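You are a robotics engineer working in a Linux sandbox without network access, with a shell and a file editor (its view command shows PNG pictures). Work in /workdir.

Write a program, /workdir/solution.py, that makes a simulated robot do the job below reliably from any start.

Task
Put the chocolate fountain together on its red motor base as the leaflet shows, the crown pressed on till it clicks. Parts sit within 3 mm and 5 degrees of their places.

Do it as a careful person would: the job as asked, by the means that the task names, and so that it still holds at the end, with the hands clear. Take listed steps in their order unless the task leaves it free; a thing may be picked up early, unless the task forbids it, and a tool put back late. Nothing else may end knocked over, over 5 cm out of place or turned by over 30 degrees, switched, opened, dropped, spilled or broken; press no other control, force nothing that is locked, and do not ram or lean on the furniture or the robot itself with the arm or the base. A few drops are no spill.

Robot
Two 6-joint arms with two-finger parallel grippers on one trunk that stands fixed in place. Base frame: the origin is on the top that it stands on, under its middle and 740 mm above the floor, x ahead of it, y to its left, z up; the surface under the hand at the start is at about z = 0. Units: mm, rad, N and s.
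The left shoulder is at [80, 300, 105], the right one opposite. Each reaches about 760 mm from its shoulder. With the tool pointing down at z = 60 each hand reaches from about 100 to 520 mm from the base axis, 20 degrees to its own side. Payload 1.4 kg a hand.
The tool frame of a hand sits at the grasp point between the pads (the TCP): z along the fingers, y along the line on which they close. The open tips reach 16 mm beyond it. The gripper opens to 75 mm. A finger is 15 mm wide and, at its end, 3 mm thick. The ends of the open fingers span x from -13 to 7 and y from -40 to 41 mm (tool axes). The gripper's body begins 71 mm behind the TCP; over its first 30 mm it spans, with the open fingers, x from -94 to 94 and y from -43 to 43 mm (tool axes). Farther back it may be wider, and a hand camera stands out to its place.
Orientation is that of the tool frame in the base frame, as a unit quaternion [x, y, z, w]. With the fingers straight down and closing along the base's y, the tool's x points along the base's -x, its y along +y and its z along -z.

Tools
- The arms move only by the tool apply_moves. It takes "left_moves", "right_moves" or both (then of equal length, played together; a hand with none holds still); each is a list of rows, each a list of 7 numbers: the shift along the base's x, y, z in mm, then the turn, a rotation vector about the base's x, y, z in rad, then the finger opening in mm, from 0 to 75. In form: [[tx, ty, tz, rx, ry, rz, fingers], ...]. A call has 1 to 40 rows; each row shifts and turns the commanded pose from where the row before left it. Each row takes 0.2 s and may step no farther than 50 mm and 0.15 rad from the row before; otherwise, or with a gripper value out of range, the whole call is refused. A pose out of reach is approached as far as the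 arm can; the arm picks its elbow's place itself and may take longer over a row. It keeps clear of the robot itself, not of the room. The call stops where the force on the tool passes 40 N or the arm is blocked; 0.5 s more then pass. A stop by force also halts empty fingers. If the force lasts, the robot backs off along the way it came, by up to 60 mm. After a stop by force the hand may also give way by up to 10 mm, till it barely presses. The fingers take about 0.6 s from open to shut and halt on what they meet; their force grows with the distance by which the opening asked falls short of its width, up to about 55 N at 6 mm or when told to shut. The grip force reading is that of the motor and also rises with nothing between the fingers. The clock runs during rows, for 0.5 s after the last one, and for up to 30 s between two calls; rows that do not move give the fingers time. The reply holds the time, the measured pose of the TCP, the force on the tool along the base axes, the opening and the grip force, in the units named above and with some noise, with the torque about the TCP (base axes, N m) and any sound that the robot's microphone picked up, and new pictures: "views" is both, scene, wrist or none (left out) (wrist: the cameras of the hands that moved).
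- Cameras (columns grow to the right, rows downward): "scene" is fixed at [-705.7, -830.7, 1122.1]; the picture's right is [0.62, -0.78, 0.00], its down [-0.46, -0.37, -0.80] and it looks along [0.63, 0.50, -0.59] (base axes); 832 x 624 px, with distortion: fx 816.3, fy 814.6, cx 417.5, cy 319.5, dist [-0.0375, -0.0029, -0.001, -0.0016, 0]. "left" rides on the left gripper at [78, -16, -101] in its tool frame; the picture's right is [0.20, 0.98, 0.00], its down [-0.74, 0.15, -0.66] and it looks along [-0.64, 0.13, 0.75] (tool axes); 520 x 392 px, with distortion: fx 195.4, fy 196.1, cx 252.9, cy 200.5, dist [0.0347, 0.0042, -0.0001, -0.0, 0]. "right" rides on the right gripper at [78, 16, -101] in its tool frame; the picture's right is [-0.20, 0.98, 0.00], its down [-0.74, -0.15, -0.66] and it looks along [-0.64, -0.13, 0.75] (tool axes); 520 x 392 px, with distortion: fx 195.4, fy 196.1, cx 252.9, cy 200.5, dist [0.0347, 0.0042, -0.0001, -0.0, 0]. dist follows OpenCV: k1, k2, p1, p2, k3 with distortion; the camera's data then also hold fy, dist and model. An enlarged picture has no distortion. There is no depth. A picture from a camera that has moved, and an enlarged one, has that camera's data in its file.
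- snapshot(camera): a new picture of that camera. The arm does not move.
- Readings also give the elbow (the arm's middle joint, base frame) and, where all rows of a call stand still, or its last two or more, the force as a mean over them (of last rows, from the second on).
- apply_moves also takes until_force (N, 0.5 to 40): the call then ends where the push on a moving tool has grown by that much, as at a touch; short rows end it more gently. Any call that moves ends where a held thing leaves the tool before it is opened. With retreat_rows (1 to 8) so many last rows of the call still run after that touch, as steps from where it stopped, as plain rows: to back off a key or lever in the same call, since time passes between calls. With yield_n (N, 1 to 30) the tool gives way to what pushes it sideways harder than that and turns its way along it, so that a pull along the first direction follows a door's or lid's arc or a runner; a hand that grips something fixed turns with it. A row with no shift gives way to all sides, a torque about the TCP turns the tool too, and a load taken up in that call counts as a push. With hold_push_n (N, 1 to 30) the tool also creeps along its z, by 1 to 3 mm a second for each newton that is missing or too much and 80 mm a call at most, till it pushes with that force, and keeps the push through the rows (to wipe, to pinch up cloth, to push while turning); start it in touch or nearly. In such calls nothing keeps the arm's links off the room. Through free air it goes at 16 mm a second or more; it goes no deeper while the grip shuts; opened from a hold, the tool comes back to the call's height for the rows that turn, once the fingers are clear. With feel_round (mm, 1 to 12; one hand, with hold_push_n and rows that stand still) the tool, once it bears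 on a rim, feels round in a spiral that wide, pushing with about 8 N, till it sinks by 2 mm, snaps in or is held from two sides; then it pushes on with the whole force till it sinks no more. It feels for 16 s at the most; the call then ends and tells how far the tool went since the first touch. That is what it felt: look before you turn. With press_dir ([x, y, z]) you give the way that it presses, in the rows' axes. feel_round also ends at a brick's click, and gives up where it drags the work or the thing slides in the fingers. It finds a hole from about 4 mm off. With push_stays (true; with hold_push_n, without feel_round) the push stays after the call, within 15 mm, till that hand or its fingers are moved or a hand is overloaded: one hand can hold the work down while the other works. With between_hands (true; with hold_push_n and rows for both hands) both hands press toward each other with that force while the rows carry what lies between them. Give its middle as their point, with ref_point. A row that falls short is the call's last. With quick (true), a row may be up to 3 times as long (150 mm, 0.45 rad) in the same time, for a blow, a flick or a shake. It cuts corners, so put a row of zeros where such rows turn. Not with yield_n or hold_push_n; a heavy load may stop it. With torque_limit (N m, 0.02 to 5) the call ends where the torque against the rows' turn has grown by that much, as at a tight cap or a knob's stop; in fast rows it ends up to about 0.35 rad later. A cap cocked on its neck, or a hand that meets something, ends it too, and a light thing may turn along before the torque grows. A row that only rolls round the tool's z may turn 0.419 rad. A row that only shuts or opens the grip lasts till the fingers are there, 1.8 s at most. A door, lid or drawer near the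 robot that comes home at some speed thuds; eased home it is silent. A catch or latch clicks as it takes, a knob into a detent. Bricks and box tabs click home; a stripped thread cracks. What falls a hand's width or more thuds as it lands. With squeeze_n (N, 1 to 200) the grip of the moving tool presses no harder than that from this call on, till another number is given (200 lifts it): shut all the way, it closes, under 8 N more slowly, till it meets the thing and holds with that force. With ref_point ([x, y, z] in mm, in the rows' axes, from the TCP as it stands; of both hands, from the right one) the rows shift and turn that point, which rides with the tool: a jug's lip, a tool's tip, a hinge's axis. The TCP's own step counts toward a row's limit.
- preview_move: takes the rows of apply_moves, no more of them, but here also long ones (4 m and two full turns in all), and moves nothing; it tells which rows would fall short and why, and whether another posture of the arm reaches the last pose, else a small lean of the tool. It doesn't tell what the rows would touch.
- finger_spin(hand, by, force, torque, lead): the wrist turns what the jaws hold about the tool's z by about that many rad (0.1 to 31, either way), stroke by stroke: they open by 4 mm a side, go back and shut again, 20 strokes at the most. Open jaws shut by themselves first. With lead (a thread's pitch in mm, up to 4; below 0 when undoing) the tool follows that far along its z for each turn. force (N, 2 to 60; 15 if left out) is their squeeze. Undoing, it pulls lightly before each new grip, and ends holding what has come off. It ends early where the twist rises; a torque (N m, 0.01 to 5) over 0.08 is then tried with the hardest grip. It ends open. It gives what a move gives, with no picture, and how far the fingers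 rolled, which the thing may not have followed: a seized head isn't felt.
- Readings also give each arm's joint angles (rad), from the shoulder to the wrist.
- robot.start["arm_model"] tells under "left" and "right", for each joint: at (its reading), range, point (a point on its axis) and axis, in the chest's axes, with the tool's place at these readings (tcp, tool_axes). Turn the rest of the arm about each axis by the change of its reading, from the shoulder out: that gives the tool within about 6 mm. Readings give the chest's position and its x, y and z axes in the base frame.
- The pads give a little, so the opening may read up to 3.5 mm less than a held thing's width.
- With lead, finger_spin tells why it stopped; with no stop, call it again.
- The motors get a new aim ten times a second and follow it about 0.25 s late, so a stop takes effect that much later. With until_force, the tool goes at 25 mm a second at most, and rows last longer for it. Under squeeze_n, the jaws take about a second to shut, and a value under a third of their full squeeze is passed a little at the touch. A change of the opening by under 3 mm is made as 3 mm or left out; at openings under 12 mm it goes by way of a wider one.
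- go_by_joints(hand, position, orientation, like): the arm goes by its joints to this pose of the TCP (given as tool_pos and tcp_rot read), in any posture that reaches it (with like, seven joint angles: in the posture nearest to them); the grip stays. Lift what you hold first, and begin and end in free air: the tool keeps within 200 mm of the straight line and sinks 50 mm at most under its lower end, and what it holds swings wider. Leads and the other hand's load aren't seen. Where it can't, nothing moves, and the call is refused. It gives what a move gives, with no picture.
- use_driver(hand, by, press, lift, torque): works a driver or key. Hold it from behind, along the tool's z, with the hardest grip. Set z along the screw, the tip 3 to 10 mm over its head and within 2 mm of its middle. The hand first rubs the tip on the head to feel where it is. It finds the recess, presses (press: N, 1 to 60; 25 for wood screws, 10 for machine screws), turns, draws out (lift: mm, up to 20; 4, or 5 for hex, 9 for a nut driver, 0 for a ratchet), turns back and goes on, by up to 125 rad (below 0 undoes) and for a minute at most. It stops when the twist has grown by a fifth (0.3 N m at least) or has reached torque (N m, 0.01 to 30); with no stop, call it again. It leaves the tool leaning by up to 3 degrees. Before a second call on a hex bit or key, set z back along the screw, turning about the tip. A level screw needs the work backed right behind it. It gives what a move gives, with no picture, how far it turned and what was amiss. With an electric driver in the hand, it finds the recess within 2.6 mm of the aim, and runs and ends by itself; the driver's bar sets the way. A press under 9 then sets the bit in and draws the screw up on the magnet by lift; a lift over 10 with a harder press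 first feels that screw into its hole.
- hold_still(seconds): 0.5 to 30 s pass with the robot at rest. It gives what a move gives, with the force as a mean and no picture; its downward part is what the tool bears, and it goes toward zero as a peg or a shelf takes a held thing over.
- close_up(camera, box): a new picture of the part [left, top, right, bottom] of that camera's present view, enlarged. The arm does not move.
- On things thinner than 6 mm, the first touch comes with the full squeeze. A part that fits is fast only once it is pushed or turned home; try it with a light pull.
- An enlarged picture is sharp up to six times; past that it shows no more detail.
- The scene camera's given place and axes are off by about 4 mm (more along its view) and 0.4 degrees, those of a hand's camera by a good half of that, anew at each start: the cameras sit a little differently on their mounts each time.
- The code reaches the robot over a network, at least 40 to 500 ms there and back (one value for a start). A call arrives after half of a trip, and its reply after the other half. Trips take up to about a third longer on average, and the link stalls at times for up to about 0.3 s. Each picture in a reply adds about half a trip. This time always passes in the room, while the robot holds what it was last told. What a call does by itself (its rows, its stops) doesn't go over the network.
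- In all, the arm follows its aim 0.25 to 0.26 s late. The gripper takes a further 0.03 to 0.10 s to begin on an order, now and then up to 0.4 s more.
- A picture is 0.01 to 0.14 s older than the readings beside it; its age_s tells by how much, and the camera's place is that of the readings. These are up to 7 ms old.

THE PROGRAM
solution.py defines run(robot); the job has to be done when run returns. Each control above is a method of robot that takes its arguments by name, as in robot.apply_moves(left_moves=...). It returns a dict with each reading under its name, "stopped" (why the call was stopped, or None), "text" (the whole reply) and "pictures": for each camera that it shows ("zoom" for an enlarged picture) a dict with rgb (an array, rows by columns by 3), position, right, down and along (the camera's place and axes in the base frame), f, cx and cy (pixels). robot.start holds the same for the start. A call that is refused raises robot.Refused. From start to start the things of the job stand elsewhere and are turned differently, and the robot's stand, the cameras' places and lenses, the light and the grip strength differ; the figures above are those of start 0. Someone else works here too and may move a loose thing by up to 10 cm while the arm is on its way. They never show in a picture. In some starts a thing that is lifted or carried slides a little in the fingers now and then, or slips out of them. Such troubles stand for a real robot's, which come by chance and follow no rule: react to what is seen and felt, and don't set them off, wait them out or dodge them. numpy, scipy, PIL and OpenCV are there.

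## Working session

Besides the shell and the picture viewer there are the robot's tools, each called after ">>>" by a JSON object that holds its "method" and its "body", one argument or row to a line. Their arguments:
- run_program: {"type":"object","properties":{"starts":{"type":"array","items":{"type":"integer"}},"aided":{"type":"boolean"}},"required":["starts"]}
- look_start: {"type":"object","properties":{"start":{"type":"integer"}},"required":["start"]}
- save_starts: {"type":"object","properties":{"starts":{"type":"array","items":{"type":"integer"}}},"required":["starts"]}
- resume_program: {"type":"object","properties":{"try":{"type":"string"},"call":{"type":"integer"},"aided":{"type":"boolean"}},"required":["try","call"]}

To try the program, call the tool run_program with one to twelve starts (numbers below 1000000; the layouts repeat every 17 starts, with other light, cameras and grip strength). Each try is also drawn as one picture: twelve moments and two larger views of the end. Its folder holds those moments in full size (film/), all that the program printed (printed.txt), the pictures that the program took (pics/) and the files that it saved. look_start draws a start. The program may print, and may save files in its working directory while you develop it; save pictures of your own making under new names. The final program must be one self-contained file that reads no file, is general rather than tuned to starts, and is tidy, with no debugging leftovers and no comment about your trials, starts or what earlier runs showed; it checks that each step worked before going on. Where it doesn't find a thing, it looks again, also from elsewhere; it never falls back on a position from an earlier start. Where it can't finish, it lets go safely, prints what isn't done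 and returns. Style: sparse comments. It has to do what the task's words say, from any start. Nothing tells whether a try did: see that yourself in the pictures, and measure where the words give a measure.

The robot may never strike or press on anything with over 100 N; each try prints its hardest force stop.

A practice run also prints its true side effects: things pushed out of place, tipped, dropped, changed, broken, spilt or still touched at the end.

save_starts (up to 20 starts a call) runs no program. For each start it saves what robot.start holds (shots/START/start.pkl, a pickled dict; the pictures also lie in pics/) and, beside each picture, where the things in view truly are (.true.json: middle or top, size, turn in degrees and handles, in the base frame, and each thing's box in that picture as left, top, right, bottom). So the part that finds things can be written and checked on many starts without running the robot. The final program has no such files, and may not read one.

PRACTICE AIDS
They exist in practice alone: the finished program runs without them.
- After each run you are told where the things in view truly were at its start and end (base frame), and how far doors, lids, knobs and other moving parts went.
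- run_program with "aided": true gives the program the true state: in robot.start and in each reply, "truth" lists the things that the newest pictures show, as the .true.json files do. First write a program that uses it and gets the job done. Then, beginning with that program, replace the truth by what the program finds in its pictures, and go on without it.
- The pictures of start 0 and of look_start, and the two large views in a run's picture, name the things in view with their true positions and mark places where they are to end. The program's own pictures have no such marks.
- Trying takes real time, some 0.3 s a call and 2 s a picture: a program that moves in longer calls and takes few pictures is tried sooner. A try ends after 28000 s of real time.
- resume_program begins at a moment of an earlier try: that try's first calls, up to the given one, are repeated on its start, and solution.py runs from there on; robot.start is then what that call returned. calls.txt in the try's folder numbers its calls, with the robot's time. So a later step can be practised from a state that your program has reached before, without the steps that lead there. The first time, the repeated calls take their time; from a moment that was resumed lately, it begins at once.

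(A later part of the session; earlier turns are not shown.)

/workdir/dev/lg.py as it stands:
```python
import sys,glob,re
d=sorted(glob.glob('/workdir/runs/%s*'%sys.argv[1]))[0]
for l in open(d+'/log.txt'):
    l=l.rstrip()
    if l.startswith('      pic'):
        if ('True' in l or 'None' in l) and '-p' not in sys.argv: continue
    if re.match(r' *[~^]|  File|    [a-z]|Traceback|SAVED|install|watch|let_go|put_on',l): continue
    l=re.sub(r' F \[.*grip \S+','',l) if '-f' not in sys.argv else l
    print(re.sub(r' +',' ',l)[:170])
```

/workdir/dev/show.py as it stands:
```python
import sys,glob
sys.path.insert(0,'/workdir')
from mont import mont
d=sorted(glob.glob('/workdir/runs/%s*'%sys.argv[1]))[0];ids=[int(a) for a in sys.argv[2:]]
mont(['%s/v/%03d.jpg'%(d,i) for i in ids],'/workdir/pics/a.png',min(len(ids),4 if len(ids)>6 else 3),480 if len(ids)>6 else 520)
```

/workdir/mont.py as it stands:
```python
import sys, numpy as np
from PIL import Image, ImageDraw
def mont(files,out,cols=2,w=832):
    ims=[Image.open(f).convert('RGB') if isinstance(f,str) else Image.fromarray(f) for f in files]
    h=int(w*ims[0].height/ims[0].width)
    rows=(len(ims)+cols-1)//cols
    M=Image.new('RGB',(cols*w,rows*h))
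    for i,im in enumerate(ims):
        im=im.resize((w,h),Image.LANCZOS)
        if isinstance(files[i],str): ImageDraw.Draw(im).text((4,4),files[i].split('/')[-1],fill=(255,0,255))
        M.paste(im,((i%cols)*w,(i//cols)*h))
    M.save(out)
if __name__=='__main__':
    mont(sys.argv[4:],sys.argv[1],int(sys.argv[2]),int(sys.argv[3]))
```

```bash
cd /workdir; python dev/lg.py 044_start41 -f | sed -n '/take right tower 42/,/take right large/p' | cut -c1-175 | head -70; python dev/lg.py 044_start35 | sed -n '/take left tower/,/take left large/p' | cut -c1-100
```

```text
take right tower 42 call 72 t799
 pic57 call103 scene tower False 0.38 n156 s3 [-0.8 0.7 0.8] | 0.40 n158 s0 [-0.4 -0. 0.9] | 0.42 n156 s0 [-0.7 0.4 1.5]
 tower call103 h 47.1 err [-0.7 1.2] lean 0.2 -> 33.0 F [ 0.1 -1.5 -0.2] lag [ -7.8 -5.2 6.9 -21.4 -3.5 8.9] grip 43.3 [114.0, 268.0] 0
 tower call104 h 25.4 err [-2. 2.] lean 0.5 -> -33.0 F [ 0.7 0.6 -0.7] lag [ -3.2 -16. 7.2 -26.2 -1.7 -1.7] grip 43.3 [92.0, 247.0] 0
 pic63 call111 scene tower False 0.40 n112 s2 [ 0.6 -1.2 -1.2] | 0.40 n112 s0 [-0.3 -0. -0.4] | 0.41 n109 s1 [-0.4 0.2 -1.3]
 tower call111 h 46.5 err [17.9 1.7] lean 1.5 -> 33.0 F [-2.1 -0.4 -2. ] lag [-4.3 -1.9 -7.6 -2.3 2.5 1.2] grip 43.3 [113.0, 268.0] 1
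 pic66 call115 scene tower False 0.25 n105 s0 [-0. -0.1 -0.1] | 0.31 n114 s1 [-1.9 -0.5 0.7] | 0.41 n71 s5 [-12.8 -9.3 -2. ]
 tower call115 h 35.1 err [0.6 1.4] lean 0.1 -> 33.0 F [0.7 0.4 0.3] lag [ 4.5 -17. 9.7 -22.5 -11.4 -3.5] grip 43.3 [102.0, 256.0] 0
 tower call116 h 24.6 err [-0.6 1.8] lean 0.2 -> -33.0 F [ 1.1 0.6 -0.2] lag [ -3.3 -14.4 4.6 -20.8 -3. -3.3] grip 43.3 [92.0, 246.0] 0
 pic72 call123 scene tower False 0.31 n101 s0 [ 0.2 -0.5 -0.5] | 0.34 n108 s1 [-0.4 -0.7 0.3] | 0.34 n109 s0 [-0.4 -0.7 0.8]
 tower call123 h 39.8 err [15.7 2. ] lean 1.4 -> 33.0 F [-0.8 -0.4 -2.2] lag [ -2.1 9.1 -23.3 4.8 1. 0.1] grip 43.3 [106.0, 261.0] 1
 pic75 call127 scene tower False 0.25 n104 s0 [-0.2 0.4 0.4] | 0.32 n105 s1 [-1.2 -0.5 1.3] | 0.42 n69 s5 [-12.2 -8.8 -1.7]
 tower call127 h 34.7 err [-0.1 1.7] lean 0.2 -> 33.0 F [ 1.1 0.6 -0.5] lag [ 3.6 -15.1 2. -20.1 -14.1 -1.9] grip 43.3 [102.0, 256.0] 0
 tower call128 h 24.6 err [-1.4 2.4] lean 0.3 -> -33.0 F [ 1.4 -0.4 0.1] lag [ -3.4 -15.3 2.3 -22.5 -4.9 -4.2] grip 43.3 [92.0, 246.0] 0
 pic78 call131 scene tower False 0.11 n76 s0 [-0.1 -0. 0.1] | 0.33 n93 s7 [-4.3 -3.7 -2. ] | 0.15 n98 s8 [-15. -7.9 -10.8]
 tower call134 h 18.1 err [-17.6 5.9] lean 2.3 -> 19.1 F [ 1.4 -0.4 0.1] lag [ -3.3 -13.1 0.1 -18.9 -3.3 -1.3] grip 43.3 [92.0, 246.0] 0
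 pic84 call138 scene tower False 0.03 n67 s0 [ 0. -0.1 -0. ] | 0.16 n85 s2 [1.6 1.6 0.2] | 0.18 n206 s16 [16.8 16.7 -9.1]
 tower call138 h 25.4 err [ 9.1 -0.7] lean 2.4 -> 19.1 F [-1.6 -1.5 -1.6] lag [ 1. 11.5 -28.6 -13.4 -17.5 0.4] grip 43.3 [91.0, 247.0] 2
NOTE TROUBLE the tower went past the fountain call 142
recover call 142 t942
NOTE tower [0.37, 0.33, 0.33, 0.34, 0.42, 0.5, 0.44, 0.4, 0.35, 0.38, -0.05, -0.05, -0.05, -0.05, -0.05] call 147
search tower call 151 t965
NOTE tower [-0.1, -0.1, -0.1] call 157
find call 157 t981
 pic92 call159 scene base False 0.12 n32 s0 [ 0.2 -0.2 -0.3]
 pic93 call161 left base False 0.48 n66 s0 [ 0.3 -0.4 -0.2]
 pic93 call161 left small False 0.09 n43 s0 [ 0. -0. -0.1]
take right tower 70 call 163 t1084
 pic95 call165 right tower False 0.30 n472 s5 [ 2.2 -2.8 -3.1] | 0.31 n472 s4 [ 2.3 -2.9 -3.1] | 0.29 n467 s3 [2. 0.8 5.1]
 pic96 call166 scene tower False 0.30 n313 s4 [ 4.3 -11.2 -8.3]
NOTE TROUBLE the tower is not where it should be call 166
recover call 166 t1092
search tower call 169 t1097
NOTE tower [-0.1, -0.1, -0.1] call 175
find call 175 t1112
 pic99 call178 scene base False 0.17 n31 s0 [ 0.2 -0.3 -0.3]
 pic100 call180 left basin* False 0.49 n517 s0 [ 0.2 1.3 -0.2]
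 pic100 call180 left base False 0.45 n64 s1 [ 0.5 -0.5 -0.3]
 pic100 call180 left small False 0.11 n43 s0 [-0. -0.1 -0.1]
 pic102 call183 left base False 0.41 n74 s0 [ 0.3 -0.3 -0.2]
 pic104 call189 scene base False 0.20 n33 s0 [-0.1 0.1 0.1]
 pic107 call195 scene base False 0.16 n31 s0 [ 0.2 -0.3 -0.4]
 pic109 call198 scene base False 0.40 n43 s0 [-0.2 0.3 0.3]
take right tower 110 call 199 t1428
 pic110 call201 right tower False 0.18 n472 s4 [-0.3 -1. -2.8] | 0.17 n470 s2 [-0.4 -0.8 -3. ] | 0.20 n448 s7 [11.6 8.7 4.3]
 pic111 call202 scene tower False 0.34 n515 s2 [ 3.2 -7.8 -5.7]
NOTE TROUBLE the tower is not where it should be call 202
recover call 202 t1436
search tower call 205 t1440
 pic112 call208 left base* False 0.13 n1049 s0 [0.2 0.3 1. ] | 0.14 n981 s2 [ 0.8 2.2 -2.2] | 0.15 n853 s3 [-10.1 1.2 -0.2]
 pic112 call208 left basin False 0.14 n958 s3 [ 0.9 2. -2.1]
 pic113 call209 scene basin False 0.07 n855 s2 [ 2.2 -3.5 -4. ]
NOTE tower [-0.1, -0.1, -0.1] call 211
find call 211 t1455
 pic114 call214 scene basin False 0.33 n318 s0 [ 0.6 -0.8 -1. ]
 pic114 call214 scene base False 0.15 n32 s0 [ 0.3 -0.4 -0.5]
 pic115 call216 left basin* False 0.36 n501 s3 [-0.5 -0.4 0.6]
 pic115 call216 left basin False 0.47 n267 s5 [ 0.3 -3.6 1.8]
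 pic115 call216 left base False 0.29 n64 s1 [ 0.8 1.7 -1.1]
 pic115 call216 left small False 0.33 n40 s0 [-0.1 0.1 -0.6]
 pic117 call219 left basin* False 0.48 n583 s11 [ 2.4 -0.5 2. ]
 pic117 call219 left basin False 0.50 n293 s5 [ 2.9 -2. 1.6]
 pic117 call219 left base False 0.38 n75 s3 [3.3 0.8 1.6]
 pic117 call219 left crown False 0.50 n59 s0 [-0. -0.2 -0.1]
 pic118 call224 right base False 0.44 n83 s6 [ 1.8 0.8 -1.5]
 pic119 call225 scene basin False 0.33 n311 s0 [ 0.8 -1.3 -1.4]
 pic120 call227 right basin* False 0.44 n940 s3 [-0. 2. 0.4]
 pic120 call227 right base False 0.45 n47 s1 [ 0.3 0.5 -0.5]
 pic120 call227 right large False 0.30 n219 s1 [ 0.3 0.4 -0. ]
 pic120 call227 right small False 0.34 n77 s0 [ 0.1 0.4 -0.1]
take left tower 42 call 101 t864
 tower call130 h 44.8 err [-0.4 -0.5] lean 0.3 -> 33.0 [111.0, 266.0] 1
 tower call131 h 27.8 err [-0.8 -0.3] lean 0.4 -> -33.0 [94.0, 250.0] 1
 tower call137 h 28.0 err [-0.9 -0.5] lean 0.6 -> 19.1 [94.0, 250.0] 1
 tower call141 h 21.8 err [-0. -0.4] lean 0.3 -> 19.1 [89.0, 244.0] 1
 tower call142 h 19.4 err [ 3.8 -0.8] lean 1.4 -> -19.1 [86.0, 242.0] 2
 tower call146 h 21.2 err [-1. -0.5] lean 0.3 -> 19.1 [88.0, 242.0] 1
 tower call150 h 22.5 err [-0.1 -0.4] lean 0.3 -> 19.1 [89.0, 244.0] 1
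 tower call151 h 19.5 err [ 3.6 -0.7] lean 1.3 -> -19.1 [85.0, 242.0] 2
 tower call155 h 20.3 err [-0.9 -0.5] lean 0.3 -> 19.1 [87.0, 241.0] 1
 tower call159 h 21.8 err [-0.5 -0.4] lean 0.2 -> 19.1 [88.0, 243.0] 1
 tower call160 h 19.6 err [ 4.9 -0.3] lean 1.5 -> -19.1 [85.0, 242.0] 2
 tower call164 h 20.3 err [-1.8 -0.5] lean 0.3 -> 19.1 [87.0, 242.0] 1
 tower call168 h 20.7 err [-1.7 0.7] lean 0.3 -> 19.1 [87.0, 242.0] 1
 tower call169 h 19.2 err [1.9 0.4] lean 1.4 -> -19.1 [85.0, 242.0] 2
 tower call173 h 20.6 err [-0.5 0.6] lean 0.3 -> 19.1 [87.0, 242.0] 0
 tower call177 h 21.6 err [ 0.4 -0.9] lean 0.2 -> 19.1 [88.0, 243.0] 1
 tower call178 h 19.1 err [ 4. -1.] lean 1.5 -> -19.1 [85.0, 242.0] 2
 tower call182 h 19.6 err [-2.2 -1.3] lean 0.3 -> 19.1 [86.0, 241.0] 1
 tower call186 h 23.8 err [ 0.1 -0.7] lean 0.4 -> 19.1 [90.0, 245.0] 1
 tower call190 h 23.8 err [0.3 0.6] lean 0.4 -> 19.1 [90.0, 245.0] 1
 tower call194 h 22.1 err [-1.1 0.4] lean 0.3 -> 19.1 [88.0, 243.0] 1
 tower call195 h 16.3 err [-1.1 0.2] lean 0.4 -> -19.1 [83.0, 238.0] 1
 tower call199 h 22.7 err [1.2 0.5] lean 0.4 -> 19.1 [89.0, 244.0] 1
 tower call203 h 22.1 err [-0.3 0.2] lean 0.5 -> 19.1 [89.0, 243.0] 1
 tower call207 h 22.7 err [1. 1.1] lean 0.5 -> 19.1 [89.0, 244.0] 1
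 tower call208 h 19.7 err [4.8 0.6] lean 1.4 -> -19.1 [85.0, 242.0] 2
 tower call212 h 21.2 err [-2.1 0.8] lean 0.6 -> 19.1 [88.0, 242.0] 0
 tower call216 h 23.8 err [-0.3 -1.6] lean 0.7 -> 19.1 [90.0, 245.0] 1
 tower call217 h 19.5 err [ 5.8 -2.1] lean 1.5 -> -19.1 [86.0, 241.0] 1
NOTE TROUBLE the tower would not go on call 217
recover call 217 t1070
NOTE tower [0.67, 0.73, 0.72, 0.39, 0.06, 0.05, 0.07, 0.06, 0.01, 0.0, -0.05, -0.01, 0.0, -0.06, -0.
 tower call238 h 19.6 err [ 4.6 -1.7] lean 0.9 -> 19.1 [86.0, 241.0] 1
 tower call242 h 21.2 err [-0.5 -0.7] lean 0.8 -> 19.1 [88.0, 243.0] 1
 tower call246 h 21.5 err [-0.4 0.2] lean 0.8 -> 19.1 [88.0, 243.0] 1
 tower call247 h 19.4 err [ 4.5 -0.2] lean 1.6 -> -19.1 [85.0, 242.0] 2
 tower call251 h 22.0 err [-1.4 -0.2] lean 1.0 -> 19.1 [88.0, 243.0] 1
 tower call252 h 19.3 err [ 1.9 -0.6] lean 1.6 -> -19.1 [85.0, 242.0] 2
 tower call256 h 21.3 err [-1.4 -0.7] lean 1.2 -> 19.1 [87.0, 242.0] 1
 tower call260 h 21.9 err [ 1.1 -1. ] lean 0.4 -> 19.1 [88.0, 243.0] 1
 tower call264 h 22.5 err [ 0. -1.] lean 0.6 -> 19.1 [89.0, 244.0] 1
 tower call268 h 22.5 err [-0.2 0.6] lean 0.6 -> 19.1 [89.0, 244.0] 1
 tower call272 h 21.2 err [-1. 0.4] lean 0.7 -> 19.1 [88.0, 242.0] 1
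 tower call273 h 13.2 err [-1.2 0.1] lean 0.7 -> -19.1 [80.0, 235.0] 1
 tower call277 h 2.5 err [-0.5 -0.6] lean 0.7 -> 0.0 [69.0, 224.0] 1
NOTE tower [0.93, -0.0, 0.06] call 285
 tower call285 h 2.2 err [-0.2 -0.9] lean 0.9 -> -1.0 [69.0, 223.0] 0
take left large 48 call 289 t1236
```

```bash
cd /workdir; sed -n '/^put_on right call 8/,/^recover/p' runs/044_start41/log.txt | cut -c1-170 | grep -v None | sed -n '1,34p'; python dev/show.py 044_start41 55 56 57 58 59 60 61 62
```

```text
(no output)
```

View /workdir/pics/a.png

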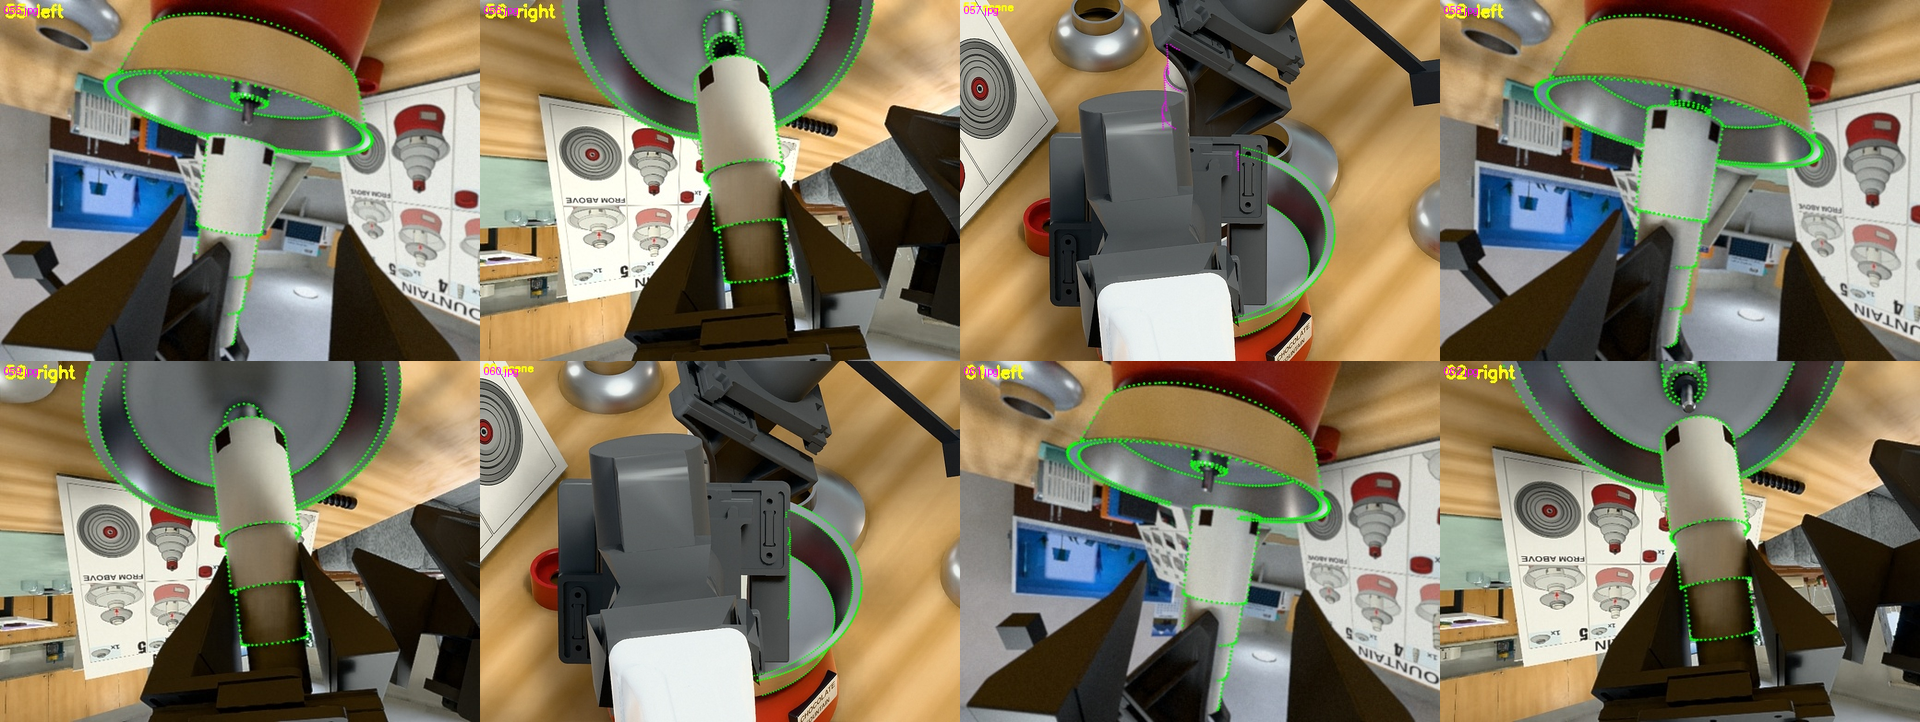

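```bash
cd /workdir; grep -n "call10[0-9] \|call11[0-5] \|call13[0-9] \|call14[0-2] " runs/044_start41/log.txt | grep -v None | cut -c1-165
```

```text
140:      pic55 call101 left basin True 0.64 n791 s1 [ 0.1 -0.4 -0.1]
141:      pic55 call101 left tower True 0.77 n201 s6 [-1.6  1.6 -0. ]
142:      pic56 call102 right basin True 0.90 n498 s1 [-0.1 -0.5 -0. ]
143:      pic56 call102 right tower True 0.76 n293 s2 [ 0.1 -0.  -0.1]
144:      pic57 call103 scene basin True 0.81 n609 s0 [-0.6  0.7  0.8]
145:      pic57 call103 scene tower False 0.38 n156 s3 [-0.8  0.7  0.8] | 0.40 n158 s0 [-0.4 -0.   0.9] | 0.42 n156 s0 [-0.7  0.4  1.5]
146:  tower call103 h 47.1 err [-0.7  1.2] lean 0.2 -> 33.0 F [ 0.1 -1.5 -0.2] lag [ -7.8  -5.2   6.9 -21.4  -3.5   8.9] grip 43.3 [114.0, 268.0] 0
147:  tower call104 h 25.4 err [-2.  2.] lean 0.5 -> -33.0 F [ 0.7  0.6 -0.7] lag [ -3.2 -16.    7.2 -26.2  -1.7  -1.7] grip 43.3 [92.0, 247.0] 0
148:      pic58 call105 left basin True 0.64 n796 s1 [ 0.2 -0.4 -0.1]
149:      pic58 call105 left tower True 0.76 n241 s1 [0.  0.  0.3]
150:      pic59 call106 right basin True 0.87 n500 s16 [-0.9  1.1  0.4]
151:      pic59 call106 right tower True 0.74 n297 s2 [ 0.2 -0.  -0.1]
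152:      pic60 call107 scene basin True 0.83 n606 s0 [-0.6  0.8  1. ]
153:      pic60 call107 scene tower True 0.12 n80 s0 [-0.  0.  0.] | 0.35 n104 s8 [-2.8 -1.9 -5.8] | 0.74 n87 s9 [-15.3  -8.1  -9.9]
154:      pic61 call109 left basin True 0.63 n772 s1 [ 0.3 -0.5 -0.1]
155:      pic61 call109 left tower True 0.27 n161 s6 [-2.9  4.5  7.4] | 0.35 n164 s9 [3.3 7.  8.1] | 0.77 n189 s8 [14.9  9.8  9.4]
156:      pic62 call110 right basin True 0.90 n496 s2 [ 0.3 -0.2  0.4]
157:      pic62 call110 right tower True 0.76 n287 s6 [ 0.7 -1.1  0.4]
158:      pic63 call111 scene basin True 0.79 n615 s0 [-0.9  1.2  1.4]
159:      pic63 call111 scene tower False 0.40 n112 s2 [ 0.6 -1.2 -1.2] | 0.40 n112 s0 [-0.3 -0.  -0.4] | 0.41 n109 s1 [-0.4  0.2 -1.3]
160:  tower call111 h 46.5 err [17.9  1.7] lean 1.5 -> 33.0 F [-2.1 -0.4 -2. ] lag [-4.3 -1.9 -7.6 -2.3  2.5  1.2] grip 43.3 [113.0, 268.0] 1
161:      pic64 call113 left basin True 0.64 n819 s1 [ 0.2 -0.5 -0.1]
162:      pic64 call113 left tower True 0.77 n209 s1 [-0.   0.1 -0.2]
163:      pic65 call114 right basin True 0.86 n508 s3 [-0.5  0.5 -0.2]
164:      pic65 call114 right tower True 0.74 n294 s1 [-0.1 -0.1 -0. ]
165:      pic66 call115 scene basin True 0.81 n612 s1 [-1.2  1.6  2. ]
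166:      pic66 call115 scene tower False 0.25 n105 s0 [-0.  -0.1 -0.1] | 0.31 n114 s1 [-1.9 -0.5  0.7] | 0.41 n71 s5 [-12.8  -9.3  -2. ]
167:  tower call115 h 35.1 err [0.6 1.4] lean 0.1 -> 33.0 F [0.7 0.4 0.3] lag [  4.5 -17.    9.7 -22.5 -11.4  -3.5] grip 43.3 [102.0, 256.0] 0
192:      pic77 call130 right basin True 0.89 n497 s3 [0.3 0.2 0.6]
193:      pic77 call130 right tower True 0.73 n291 s3 [-0.  -0.1 -0.2]
194:      pic78 call131 scene basin True 0.83 n603 s0 [-0.1  0.2  0.1]
195:      pic78 call131 scene tower False 0.11 n76 s0 [-0.1 -0.   0.1] | 0.33 n93 s7 [-4.3 -3.7 -2. ] | 0.15 n98 s8 [-15.   -7.9 -10.8]
196:      pic79 call132 left basin True 0.65 n795 s2 [ 0.2 -0.7 -0.1]
197:      pic79 call132 left tower True 0.76 n247 s2 [-0.2  0.5  0.1]
198:      pic80 call133 right basin True 0.88 n500 s2 [-0.1  0.1  0.2]
199:      pic80 call133 right tower True 0.73 n294 s3 [ 0.  -0.  -0.1]
200:      pic81 call134 scene basin True 0.83 n603 s0 [ 0.  -0.  -0.1]
201:      pic81 call134 scene tower True 0.11 n77 s0 [ 0.1 -0.2 -0.1] | 0.31 n94 s7 [-4.4 -3.7 -2.2] | 0.76 n86 s9 [-16.1  -9.4  -6.9]
202:  tower call134 h 18.1 err [-17.6   5.9] lean 2.3 -> 19.1 F [ 1.4 -0.4  0.1] lag [ -3.3 -13.1   0.1 -18.9  -3.3  -1.3] grip 43.3 [92.0, 246.0] 0
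203:      pic82 call136 left basin True 0.61 n719 s1 [ 0.2 -0.5 -0.1]
204:      pic82 call136 left tower True 0.35 n202 s5 [-3.   5.9  6.4] | 0.33 n174 s4 [1.4 1.5 4.1] | 0.74 n240 s8 [15.9  9.3  6.3]
205:      pic83 call137 right basin True 0.89 n509 s1 [-0.3  0.2  0.4]
206:      pic83 call137 right tower True 0.73 n285 s4 [ 0.5 -0.2  0.1]
207:      pic84 call138 scene basin True 0.81 n626 s0 [-0.1  0.2  0.2]
208:      pic84 call138 scene tower False 0.03 n67 s0 [ 0.  -0.1 -0. ] | 0.16 n85 s2 [1.6 1.6 0.2] | 0.18 n206 s16 [16.8 16.7 -9.1]
209:  tower call138 h 25.4 err [ 9.1 -0.7] lean 2.4 -> 19.1 F [-1.6 -1.5 -1.6] lag [  1.   11.5 -28.6 -13.4 -17.5   0.4] grip 43.3 [91.0, 247.0] 2
210:      pic85 call140 left basin True 0.65 n777 s1 [ 0.2 -0.5 -0.1]
211:      pic85 call140 left tower True 0.80 n256 s2 [-0.8  1.3  0.1]
212:      pic86 call141 right basin True 0.89 n504 s2 [-0.6  0.6  0. ]
213:      pic86 call141 right tower True 0.73 n294 s1 [ 0.2  0.1 -0.1]
214:      pic87 call142 scene basin True 0.83 n602 s0 [-0.1  0.1  0.1]
215:      pic87 call142 scene tower True 0.08 n73 s0 [-0.   0.   0.1] | 0.32 n79 s4 [-3.6 -2.9 -1.9] | 0.81 n85 s10 [-16.9  -9.5  -6. ]
```

```bash
cd /workdir; wc -l src/*.py; cat src/a_base.py src/b_shapes.py src/c_kin.py
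```

```text
   89 src/a_base.py
  158 src/b_shapes.py
   65 src/c_kin.py
  178 src/d_vision.py
  134 src/e_belief.py
  154 src/f_arm.py
  148 src/g_plan.py
  121 src/h_bench.py
  110 src/i_find.py
  136 src/j_survey.py
  172 src/k_handle.py
  393 src/l_job.py
   11 src/m_run.py
 1869 total
"""Assembles the chocolate fountain: basin, tower, three tiers, auger, crown."""
import contextlib
import functools

import cv2
import numpy as np
from scipy.linalg import block_diag
from scipy.sparse.csgraph import dijkstra
from scipy.spatial import ConvexHull, KDTree
from scipy.spatial.transform import Rotation

EX, EY, UP = np.eye(3)
FLIP = np.diag([-1.0, 1.0, -1.0])
RNG = np.random.default_rng(0)
norm = np.linalg.norm
rad = np.radians


class Trouble(Exception):
    """A step did not work out."""


class Lost(Trouble):
    """A part has to be looked for again."""

    def __init__(self, part):
        super().__init__("the %s is not where it should be" % part.name)
        self.part = part


def unit(v):
    return v / np.maximum(norm(v, axis=-1, keepdims=True), 1e-12)


def rot(w):
    w = np.asarray(w, float)
    return Rotation.from_rotvec(w.reshape(-1, 3)).as_matrix().reshape(w.shape[:-1] + (3, 3))


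def rotvec(R):
    return Rotation.from_matrix(R).as_rotvec()


def about(axis, angle):
    return rot(np.multiply.outer(angle, axis))


def apply(R, v):
    return np.einsum("...ij,...j->...i", R, v)


def swing(a, b):
    """Rotation vector of the shortest turn from direction a to direction b."""
    c = np.cross(a, b)
    return unit(c) * np.arctan2(norm(c, axis=-1), (a * b).sum(-1))[..., None]


def level(v):
    return np.asarray(v, float) * [1, 1, 0]


def bearing(v):
    return np.arctan2(v[..., 1], v[..., 0])


def polar(angle):
    return np.stack([np.cos(angle), np.sin(angle), np.zeros_like(angle)], -1)


def combinations(*values):
    return [grid.ravel() for grid in np.meshgrid(*values, indexing="ij")]


def batches(array, size):
    return np.split(array, range(size, len(array), size))


def shifted(point):
    """Turns a twist (shift, turn) about the origin into the same twist about a point."""
    A = np.eye(6)
    A[:3, 3:] = np.cross(np.eye(3), point).T
    return A


def hand_rotation(heading, tilt):
    """Tool axes with the fingers leaning from straight down towards a heading."""
    return about(UP, heading) @ about(EY, -np.asarray(tilt)) @ FLIP


class Shape:
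    """A turned part: its section as (radius, height), anticlockwise.
    A third entry marks a crisp edge (1), or the start of a ribbed stretch that has an outline only from afar (2)."""

    def __init__(self, *section):
        self.rz = np.array([v[:2] for v in section], float)
        self.crisp, self.ribbed = (np.array([v[2:] == (mark,) for v in section]) for mark in (1, 2))
        self.step = np.roll(self.rz, -1, 0) - self.rz
        self.normal = unit(self.step[:, ::-1] * [1, -1])
        self.radius, self.height = self.rz.max(0)

    @functools.cache
    def cloud(self, spacing):
        """Points all over the surface."""
        rings = []
        for start, step in zip(self.rz, self.step):
            for r, z in np.linspace(start, start + step, int(norm(step) / spacing) + 1, endpoint=False):
                if all(np.hypot(r - a, z - b) > spacing / 3 for a, b in rings):
                    rings.append((r, z))
        return np.vstack([r * polar(np.linspace(0, 2 * np.pi, int(7 * r / spacing) + 2)[1:]) + z * UP for r, z in rings])

    def contour(self, rho, h, spacing):
        """Points, tangents and outward directions of the edges seen from (rho, 0, h)."""
        rows = []
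        for i, (r, z) in enumerate(self.rz):
            before, after = self.normal[i - 1], self.normal[i]
            if self.ribbed[i] and spacing < 2.5:
                continue
            if r > 0:
                n = max(int(2 * np.pi * r / spacing), 12)
                phi = (np.arange(n) + 0.5) * 2 * np.pi / n
                f0, f1 = (m[0] * (rho * np.cos(phi) - r) + m[1] * (h - z) > 0 for m in (before, after))
                phi = phi[(f0 != f1) | (f0 & self.crisp[i])]
                rows.append(np.broadcast_arrays(r, z, phi, 0, 1, 0, *unit(before + after)))
            length = norm(self.step[i])
            if after[0] > 0.05 and length > 3:
                cos = (r - after[1] * (h - z) / after[0]) / rho
                if abs(cos) < 0.97:
                    n = max(int(length / spacing), 1)
                    rr, zz = (self.rz[i] + np.outer((np.arange(n) + 0.5) / n, self.step[i])).T
                    dr, dz = self.step[i] / length
                    for phi in (np.arccos(cos), -np.arccos(cos)):
                        rows.append(np.broadcast_arrays(rr, zz, phi, dr, 0, dz, *after))
        r, z, phi, tr, tp, tz, nr, nz = np.hstack([np.array(row, float) for row in rows])
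        c, s = np.cos(phi), np.sin(phi)
        return (np.c_[r * c, r * s, z], np.c_[tr * c - tp * s, tr * s + tp * c, tz], np.c_[nr * c, nr * s, nz])

    def blocks(self, X, D):
        """Which of the sight lines X + t D (0 < t < 1) meet the part."""
        (nr, nz), c = self.normal.T, (self.normal * self.rz).sum(1)
        dd, xd, xx = ((a[:, :2] * b[:, :2]).sum(1)[:, None] for a, b in ((D, D), (X, D), (X, X)))
        u, v = c - nz * X[:, 2:], -nz * D[:, 2:]
        A, B, C = nr ** 2 * dd - v * v, nr ** 2 * xd - u * v, nr ** 2 * xx - u * u
        root = np.sqrt(np.maximum(B * B - A * C, 0))
        hit = np.zeros(len(X), bool)
        for t in (-B + root, -B - root):
            t = t / np.where(np.abs(A) < 1e-9, 1e-9, A)
            r = np.sqrt(np.maximum(dd * t * t + 2 * xd * t + xx, 0)) - self.rz[:, 0]
            z = X[:, 2:] + t * D[:, 2:] - self.rz[:, 1]
            s = (r * self.step[:, 0] + z * self.step[:, 1]) / (self.step ** 2).sum(1)
            hit |= ((t > 0) & (t < 1) & (s >= 0) & (s <= 1) & (np.abs(r * nr + z * nz) < 0.02)).any(1)
        return hit


def tier_shape(bore, *dome):
    return Shape(*dome, (bore + 2.5, 21.1, 1), (bore + 2.5, 33.05, 1), (bore, 33.05, 1), (bore, 18.55, 1),
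                 (dome[-1][0] - 1, dome[-1][1] - 2), (dome[0][0] - 2, 0))


SHAPES = {
    "base": Shape((0, 0), (66, 0), (66, 3.2), (70, 3.2), (74, 11.5), (66, 62), (61.4, 66), (7.9, 66, 1), (7.9, 86.5),
                  (6.7, 88), (4, 88, 1), (4, 99.8), (2.6, 101), (0, 101)),
    "basin": Shape((8.6, 0, 1), (62, 0), (70.8, 5.2), (83.3, 32.5), (87, 35.4), (87, 36.1, 1), (81.4, 34.6, 1),
                   (70.5, 8.3, 1), (12.8, 2.1, 1), (12.8, 18.1, 1), (11.8, 19.1, 1), (8.6, 19.1, 1)),
    "tower": Shape((13.3, 0, 1), (24.5, 0, 1), (24.5, 61.7, 1), (22, 61.7), (22, 93.7, 1), (19.5, 93.7),
                   (19.5, 123.75, 1), (17, 123.75), (17, 154, 1), (13.3, 154, 1)),
    "large": tier_shape(22.5, (60, 0, 1), (58, 8.15, 1), (42, 17)),
    "medium": tier_shape(20, (49, 0, 1), (47.6, 6.2), (36.6, 17.6)),
    "small": tier_shape(17.5, (38, 0, 1), (36, 7.5), (29.8, 17.3)),
    "auger": Shape((4.8, 0, 1), (11.35, 0, 1), (11.35, 16, 1), (10.8, 16, 2), (10.8, 117, 2), (6, 124), (6, 160, 1),
                   (0, 160), (0, 14), (4.8, 14)),
    "crown": Shape((18.35, 0, 1), (20, 0, 1), (20, 19.8, 1), (17.3, 19.8, 1), (16.4, 18.9, 1), (16.4, 12.2),
                   (8.1, 12.2, 1), (8.1, 9.6, 1), (17.5, 9.6), (17.5, 0.9, 1)),
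}
# The parts that can lie on their side, and the height of their axis then.
SIDES = dict(auger=11.3, tower=23.5, crown=20)


class Body:
    """A part in space: the middle of its underside and the direction of its axis."""

    def __init__(self, name, foot, axis=UP):
        self.name, self.shape = name, SHAPES[name]
        self.foot, self.axis = np.array(foot, float), unit(np.array(axis, float))

    def at(self, height):
        return self.foot + height * self.axis

    @property
    def middle(self):
        return self.at(self.shape.height / 2)

    @property
    def lying(self):
        return abs(self.axis[2]) < 0.7

    def moved(self, R=np.eye(3), shift=0.0, pivot=0.0):
        return Body(self.name, R @ (self.foot - pivot) + pivot + shift, R @ self.axis)

    def frame(self, eye):
        side = unit(np.cross(self.axis, eye - self.foot + 1e-6))
        return np.array([np.cross(side, self.axis), side, self.axis])

    def cloud(self, spacing):
        return self.shape.cloud(spacing) @ self.frame(self.foot + [1, 2, 3]) + self.foot

    def contour(self, eye, spacing):
        F = self.frame(eye)
        rho, _, h = F @ (eye - self.foot)
        points, tangents, outward = self.shape.contour(rho, h, spacing)
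        return points @ F + self.foot, tangents @ F, outward @ F

    def blocks(self, X, eye):
        F = self.frame(eye)
        return self.shape.blocks((X - self.foot) @ F.T, (eye - X) @ F.T)


def resting(name, place, axis=UP):
    """A part on the table with its middle over a place: on an end or on its side, whichever is nearer the axis."""
    half = SHAPES[name].height / 2
    axis, height = (unit(level(axis)), SIDES[name]) if abs(axis[2]) < 0.7 else (np.sign(axis[2]) * UP, half)
    return Body(name, level(place) + height * UP - half * axis, axis)


class Hull:
    """A convex piece of the robot that may hide things."""

    def __init__(self, corners):
        self.planes = ConvexHull(corners).equations

    def blocks(self, X, eye):
        n, c = self.planes[:, :3], self.planes[:, 3]
        rate = (eye - X) @ n.T
        t = -(X @ n.T + c) / np.where(np.abs(rate) < 1e-9, 1e-9, rate)
        return np.where(rate < 0, t, 0).max(1, initial=0) < np.where(rate >= 0, t, 1).min(1, initial=1)


class Balls:
    def __init__(self, centres, radii):
        self.centres, self.radii = centres, radii

    def blocks(self, X, eye):
        d, c = X - eye, self.centres - eye
        dd, dc, cc = (d * d).sum(1)[:, None], d @ c.T, (c * c).sum(1)
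        t = np.clip(dc / dd, 0, 1)
        return ((cc - 2 * t * dc + t * t * dd < self.radii ** 2) & (cc > self.radii ** 2)).any(1)


class Chain:
    """Kinematics of one arm; angles count from upper arm upright, forearm ahead, fingers down."""
    UPPER = np.array([0, 0, 264.0])
    FORE = np.array([245.0, 0, 60])
    WRIST = np.array([0, 0, -74.0])
    TOOL = np.array([44.0, 0, 166.3])
    SHOULDER = np.array([20.0, 0, 105])
    ZERO = np.array([0, 0, 1, 1, 1, 0]) * np.pi / 2
    USED = [0, 1, 3, 4, 5, 6]

    def __init__(self, model):
        self.foot = level(model["point"][0])
        s = np.sign(model["axis"][0][2])
        self.sign = np.array([s, 1, 1, 1, -s, -s])
        ends = np.array([self.angles(e) for e in np.array(model["range"]).T])
        self.low, self.high = ends.min(0), ends.max(0)

    def angles(self, reading):
        return self.sign * (np.asarray(reading)[self.USED] - self.ZERO)

    def links(self, q):
        """Shoulder, elbow, wrist, roll centre, TCP and the tool's axes."""
        q = np.asarray(q)
        R = about(UP, q[..., 0])
        points = [self.foot + R @ self.SHOULDER]
        for i, link in enumerate((self.UPPER, self.FORE, self.WRIST)):
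            R = R @ about(EY, q[..., i + 1])
            points.append(points[-1] + R @ link)
        R = R @ about(EX, q[..., 4]) @ about(UP, q[..., 5]) @ FLIP
        return points + [points[-1] + R @ self.TOOL, R]

    def forward(self, q):
        return self.links(q)[-2:]

    def screws(self, q):
        """The twist that each joint gives the hand, and the lever of the hand's weight about it."""
        shoulder, elbow, wrist, centre, _, R = self.links(q)
        plane = about(UP, q[..., 0])
        pitch = plane[..., 1]
        side = (plane @ about(EY, q[..., 1:4].sum(-1)))[..., 0]
        axes = np.stack(np.broadcast_arrays(UP, pitch, pitch, pitch, side, -R[..., 2]), -2)
        points = np.stack(np.broadcast_arrays(self.foot, shoulder, elbow, wrist, centre, centre), -2)
        weight = (centre + 80 * R[..., 2])[..., None, :]
        lever = (np.cross(weight - points, -UP) * axes).sum(-1) / 1000
        return np.concatenate([np.cross(points, axes), axes], -1), lever

    def inverse(self, p, R):
        """Joint angles for TCP poses, and how far they stay from the joints' and the reach's limits."""
        w = p - R @ self.TOOL - self.foot
        yaw = np.arctan2(w[..., 1], w[..., 0])
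        M = about(UP, -yaw) @ R @ FLIP
        pitch = np.arctan2(M[..., 0, 2], M[..., 2, 2])
        out = np.hypot(w[..., 0], w[..., 1])
        x = out - self.SHOULDER[0] - self.WRIST[2] * np.sin(pitch)
        z = w[..., 2] - self.SHOULDER[2] - self.WRIST[2] * np.cos(pitch)
        a, b, d = norm(self.UPPER), norm(self.FORE), np.hypot(x, z)
        bend = np.arccos(np.clip((d * d - a * a - b * b) / (2 * a * b), -1, 1))
        q2 = np.arctan2(x, z) - np.arctan2(b * np.sin(bend), a + b * np.cos(bend))
        q3 = bend - np.arctan2(self.FORE[0], self.FORE[2])
        q = np.stack([yaw, q2, q3, pitch - q2 - q3, -np.arcsin(np.clip(M[..., 1, 2], -1, 1)),
                      np.arctan2(M[..., 1, 0], M[..., 1, 1])], -1)
        room = np.minimum(q - self.low, self.high - q).min(-1)
        return q, np.minimum.reduce([room, (bend - 0.4) / 2, (out - 60) / 200])
```

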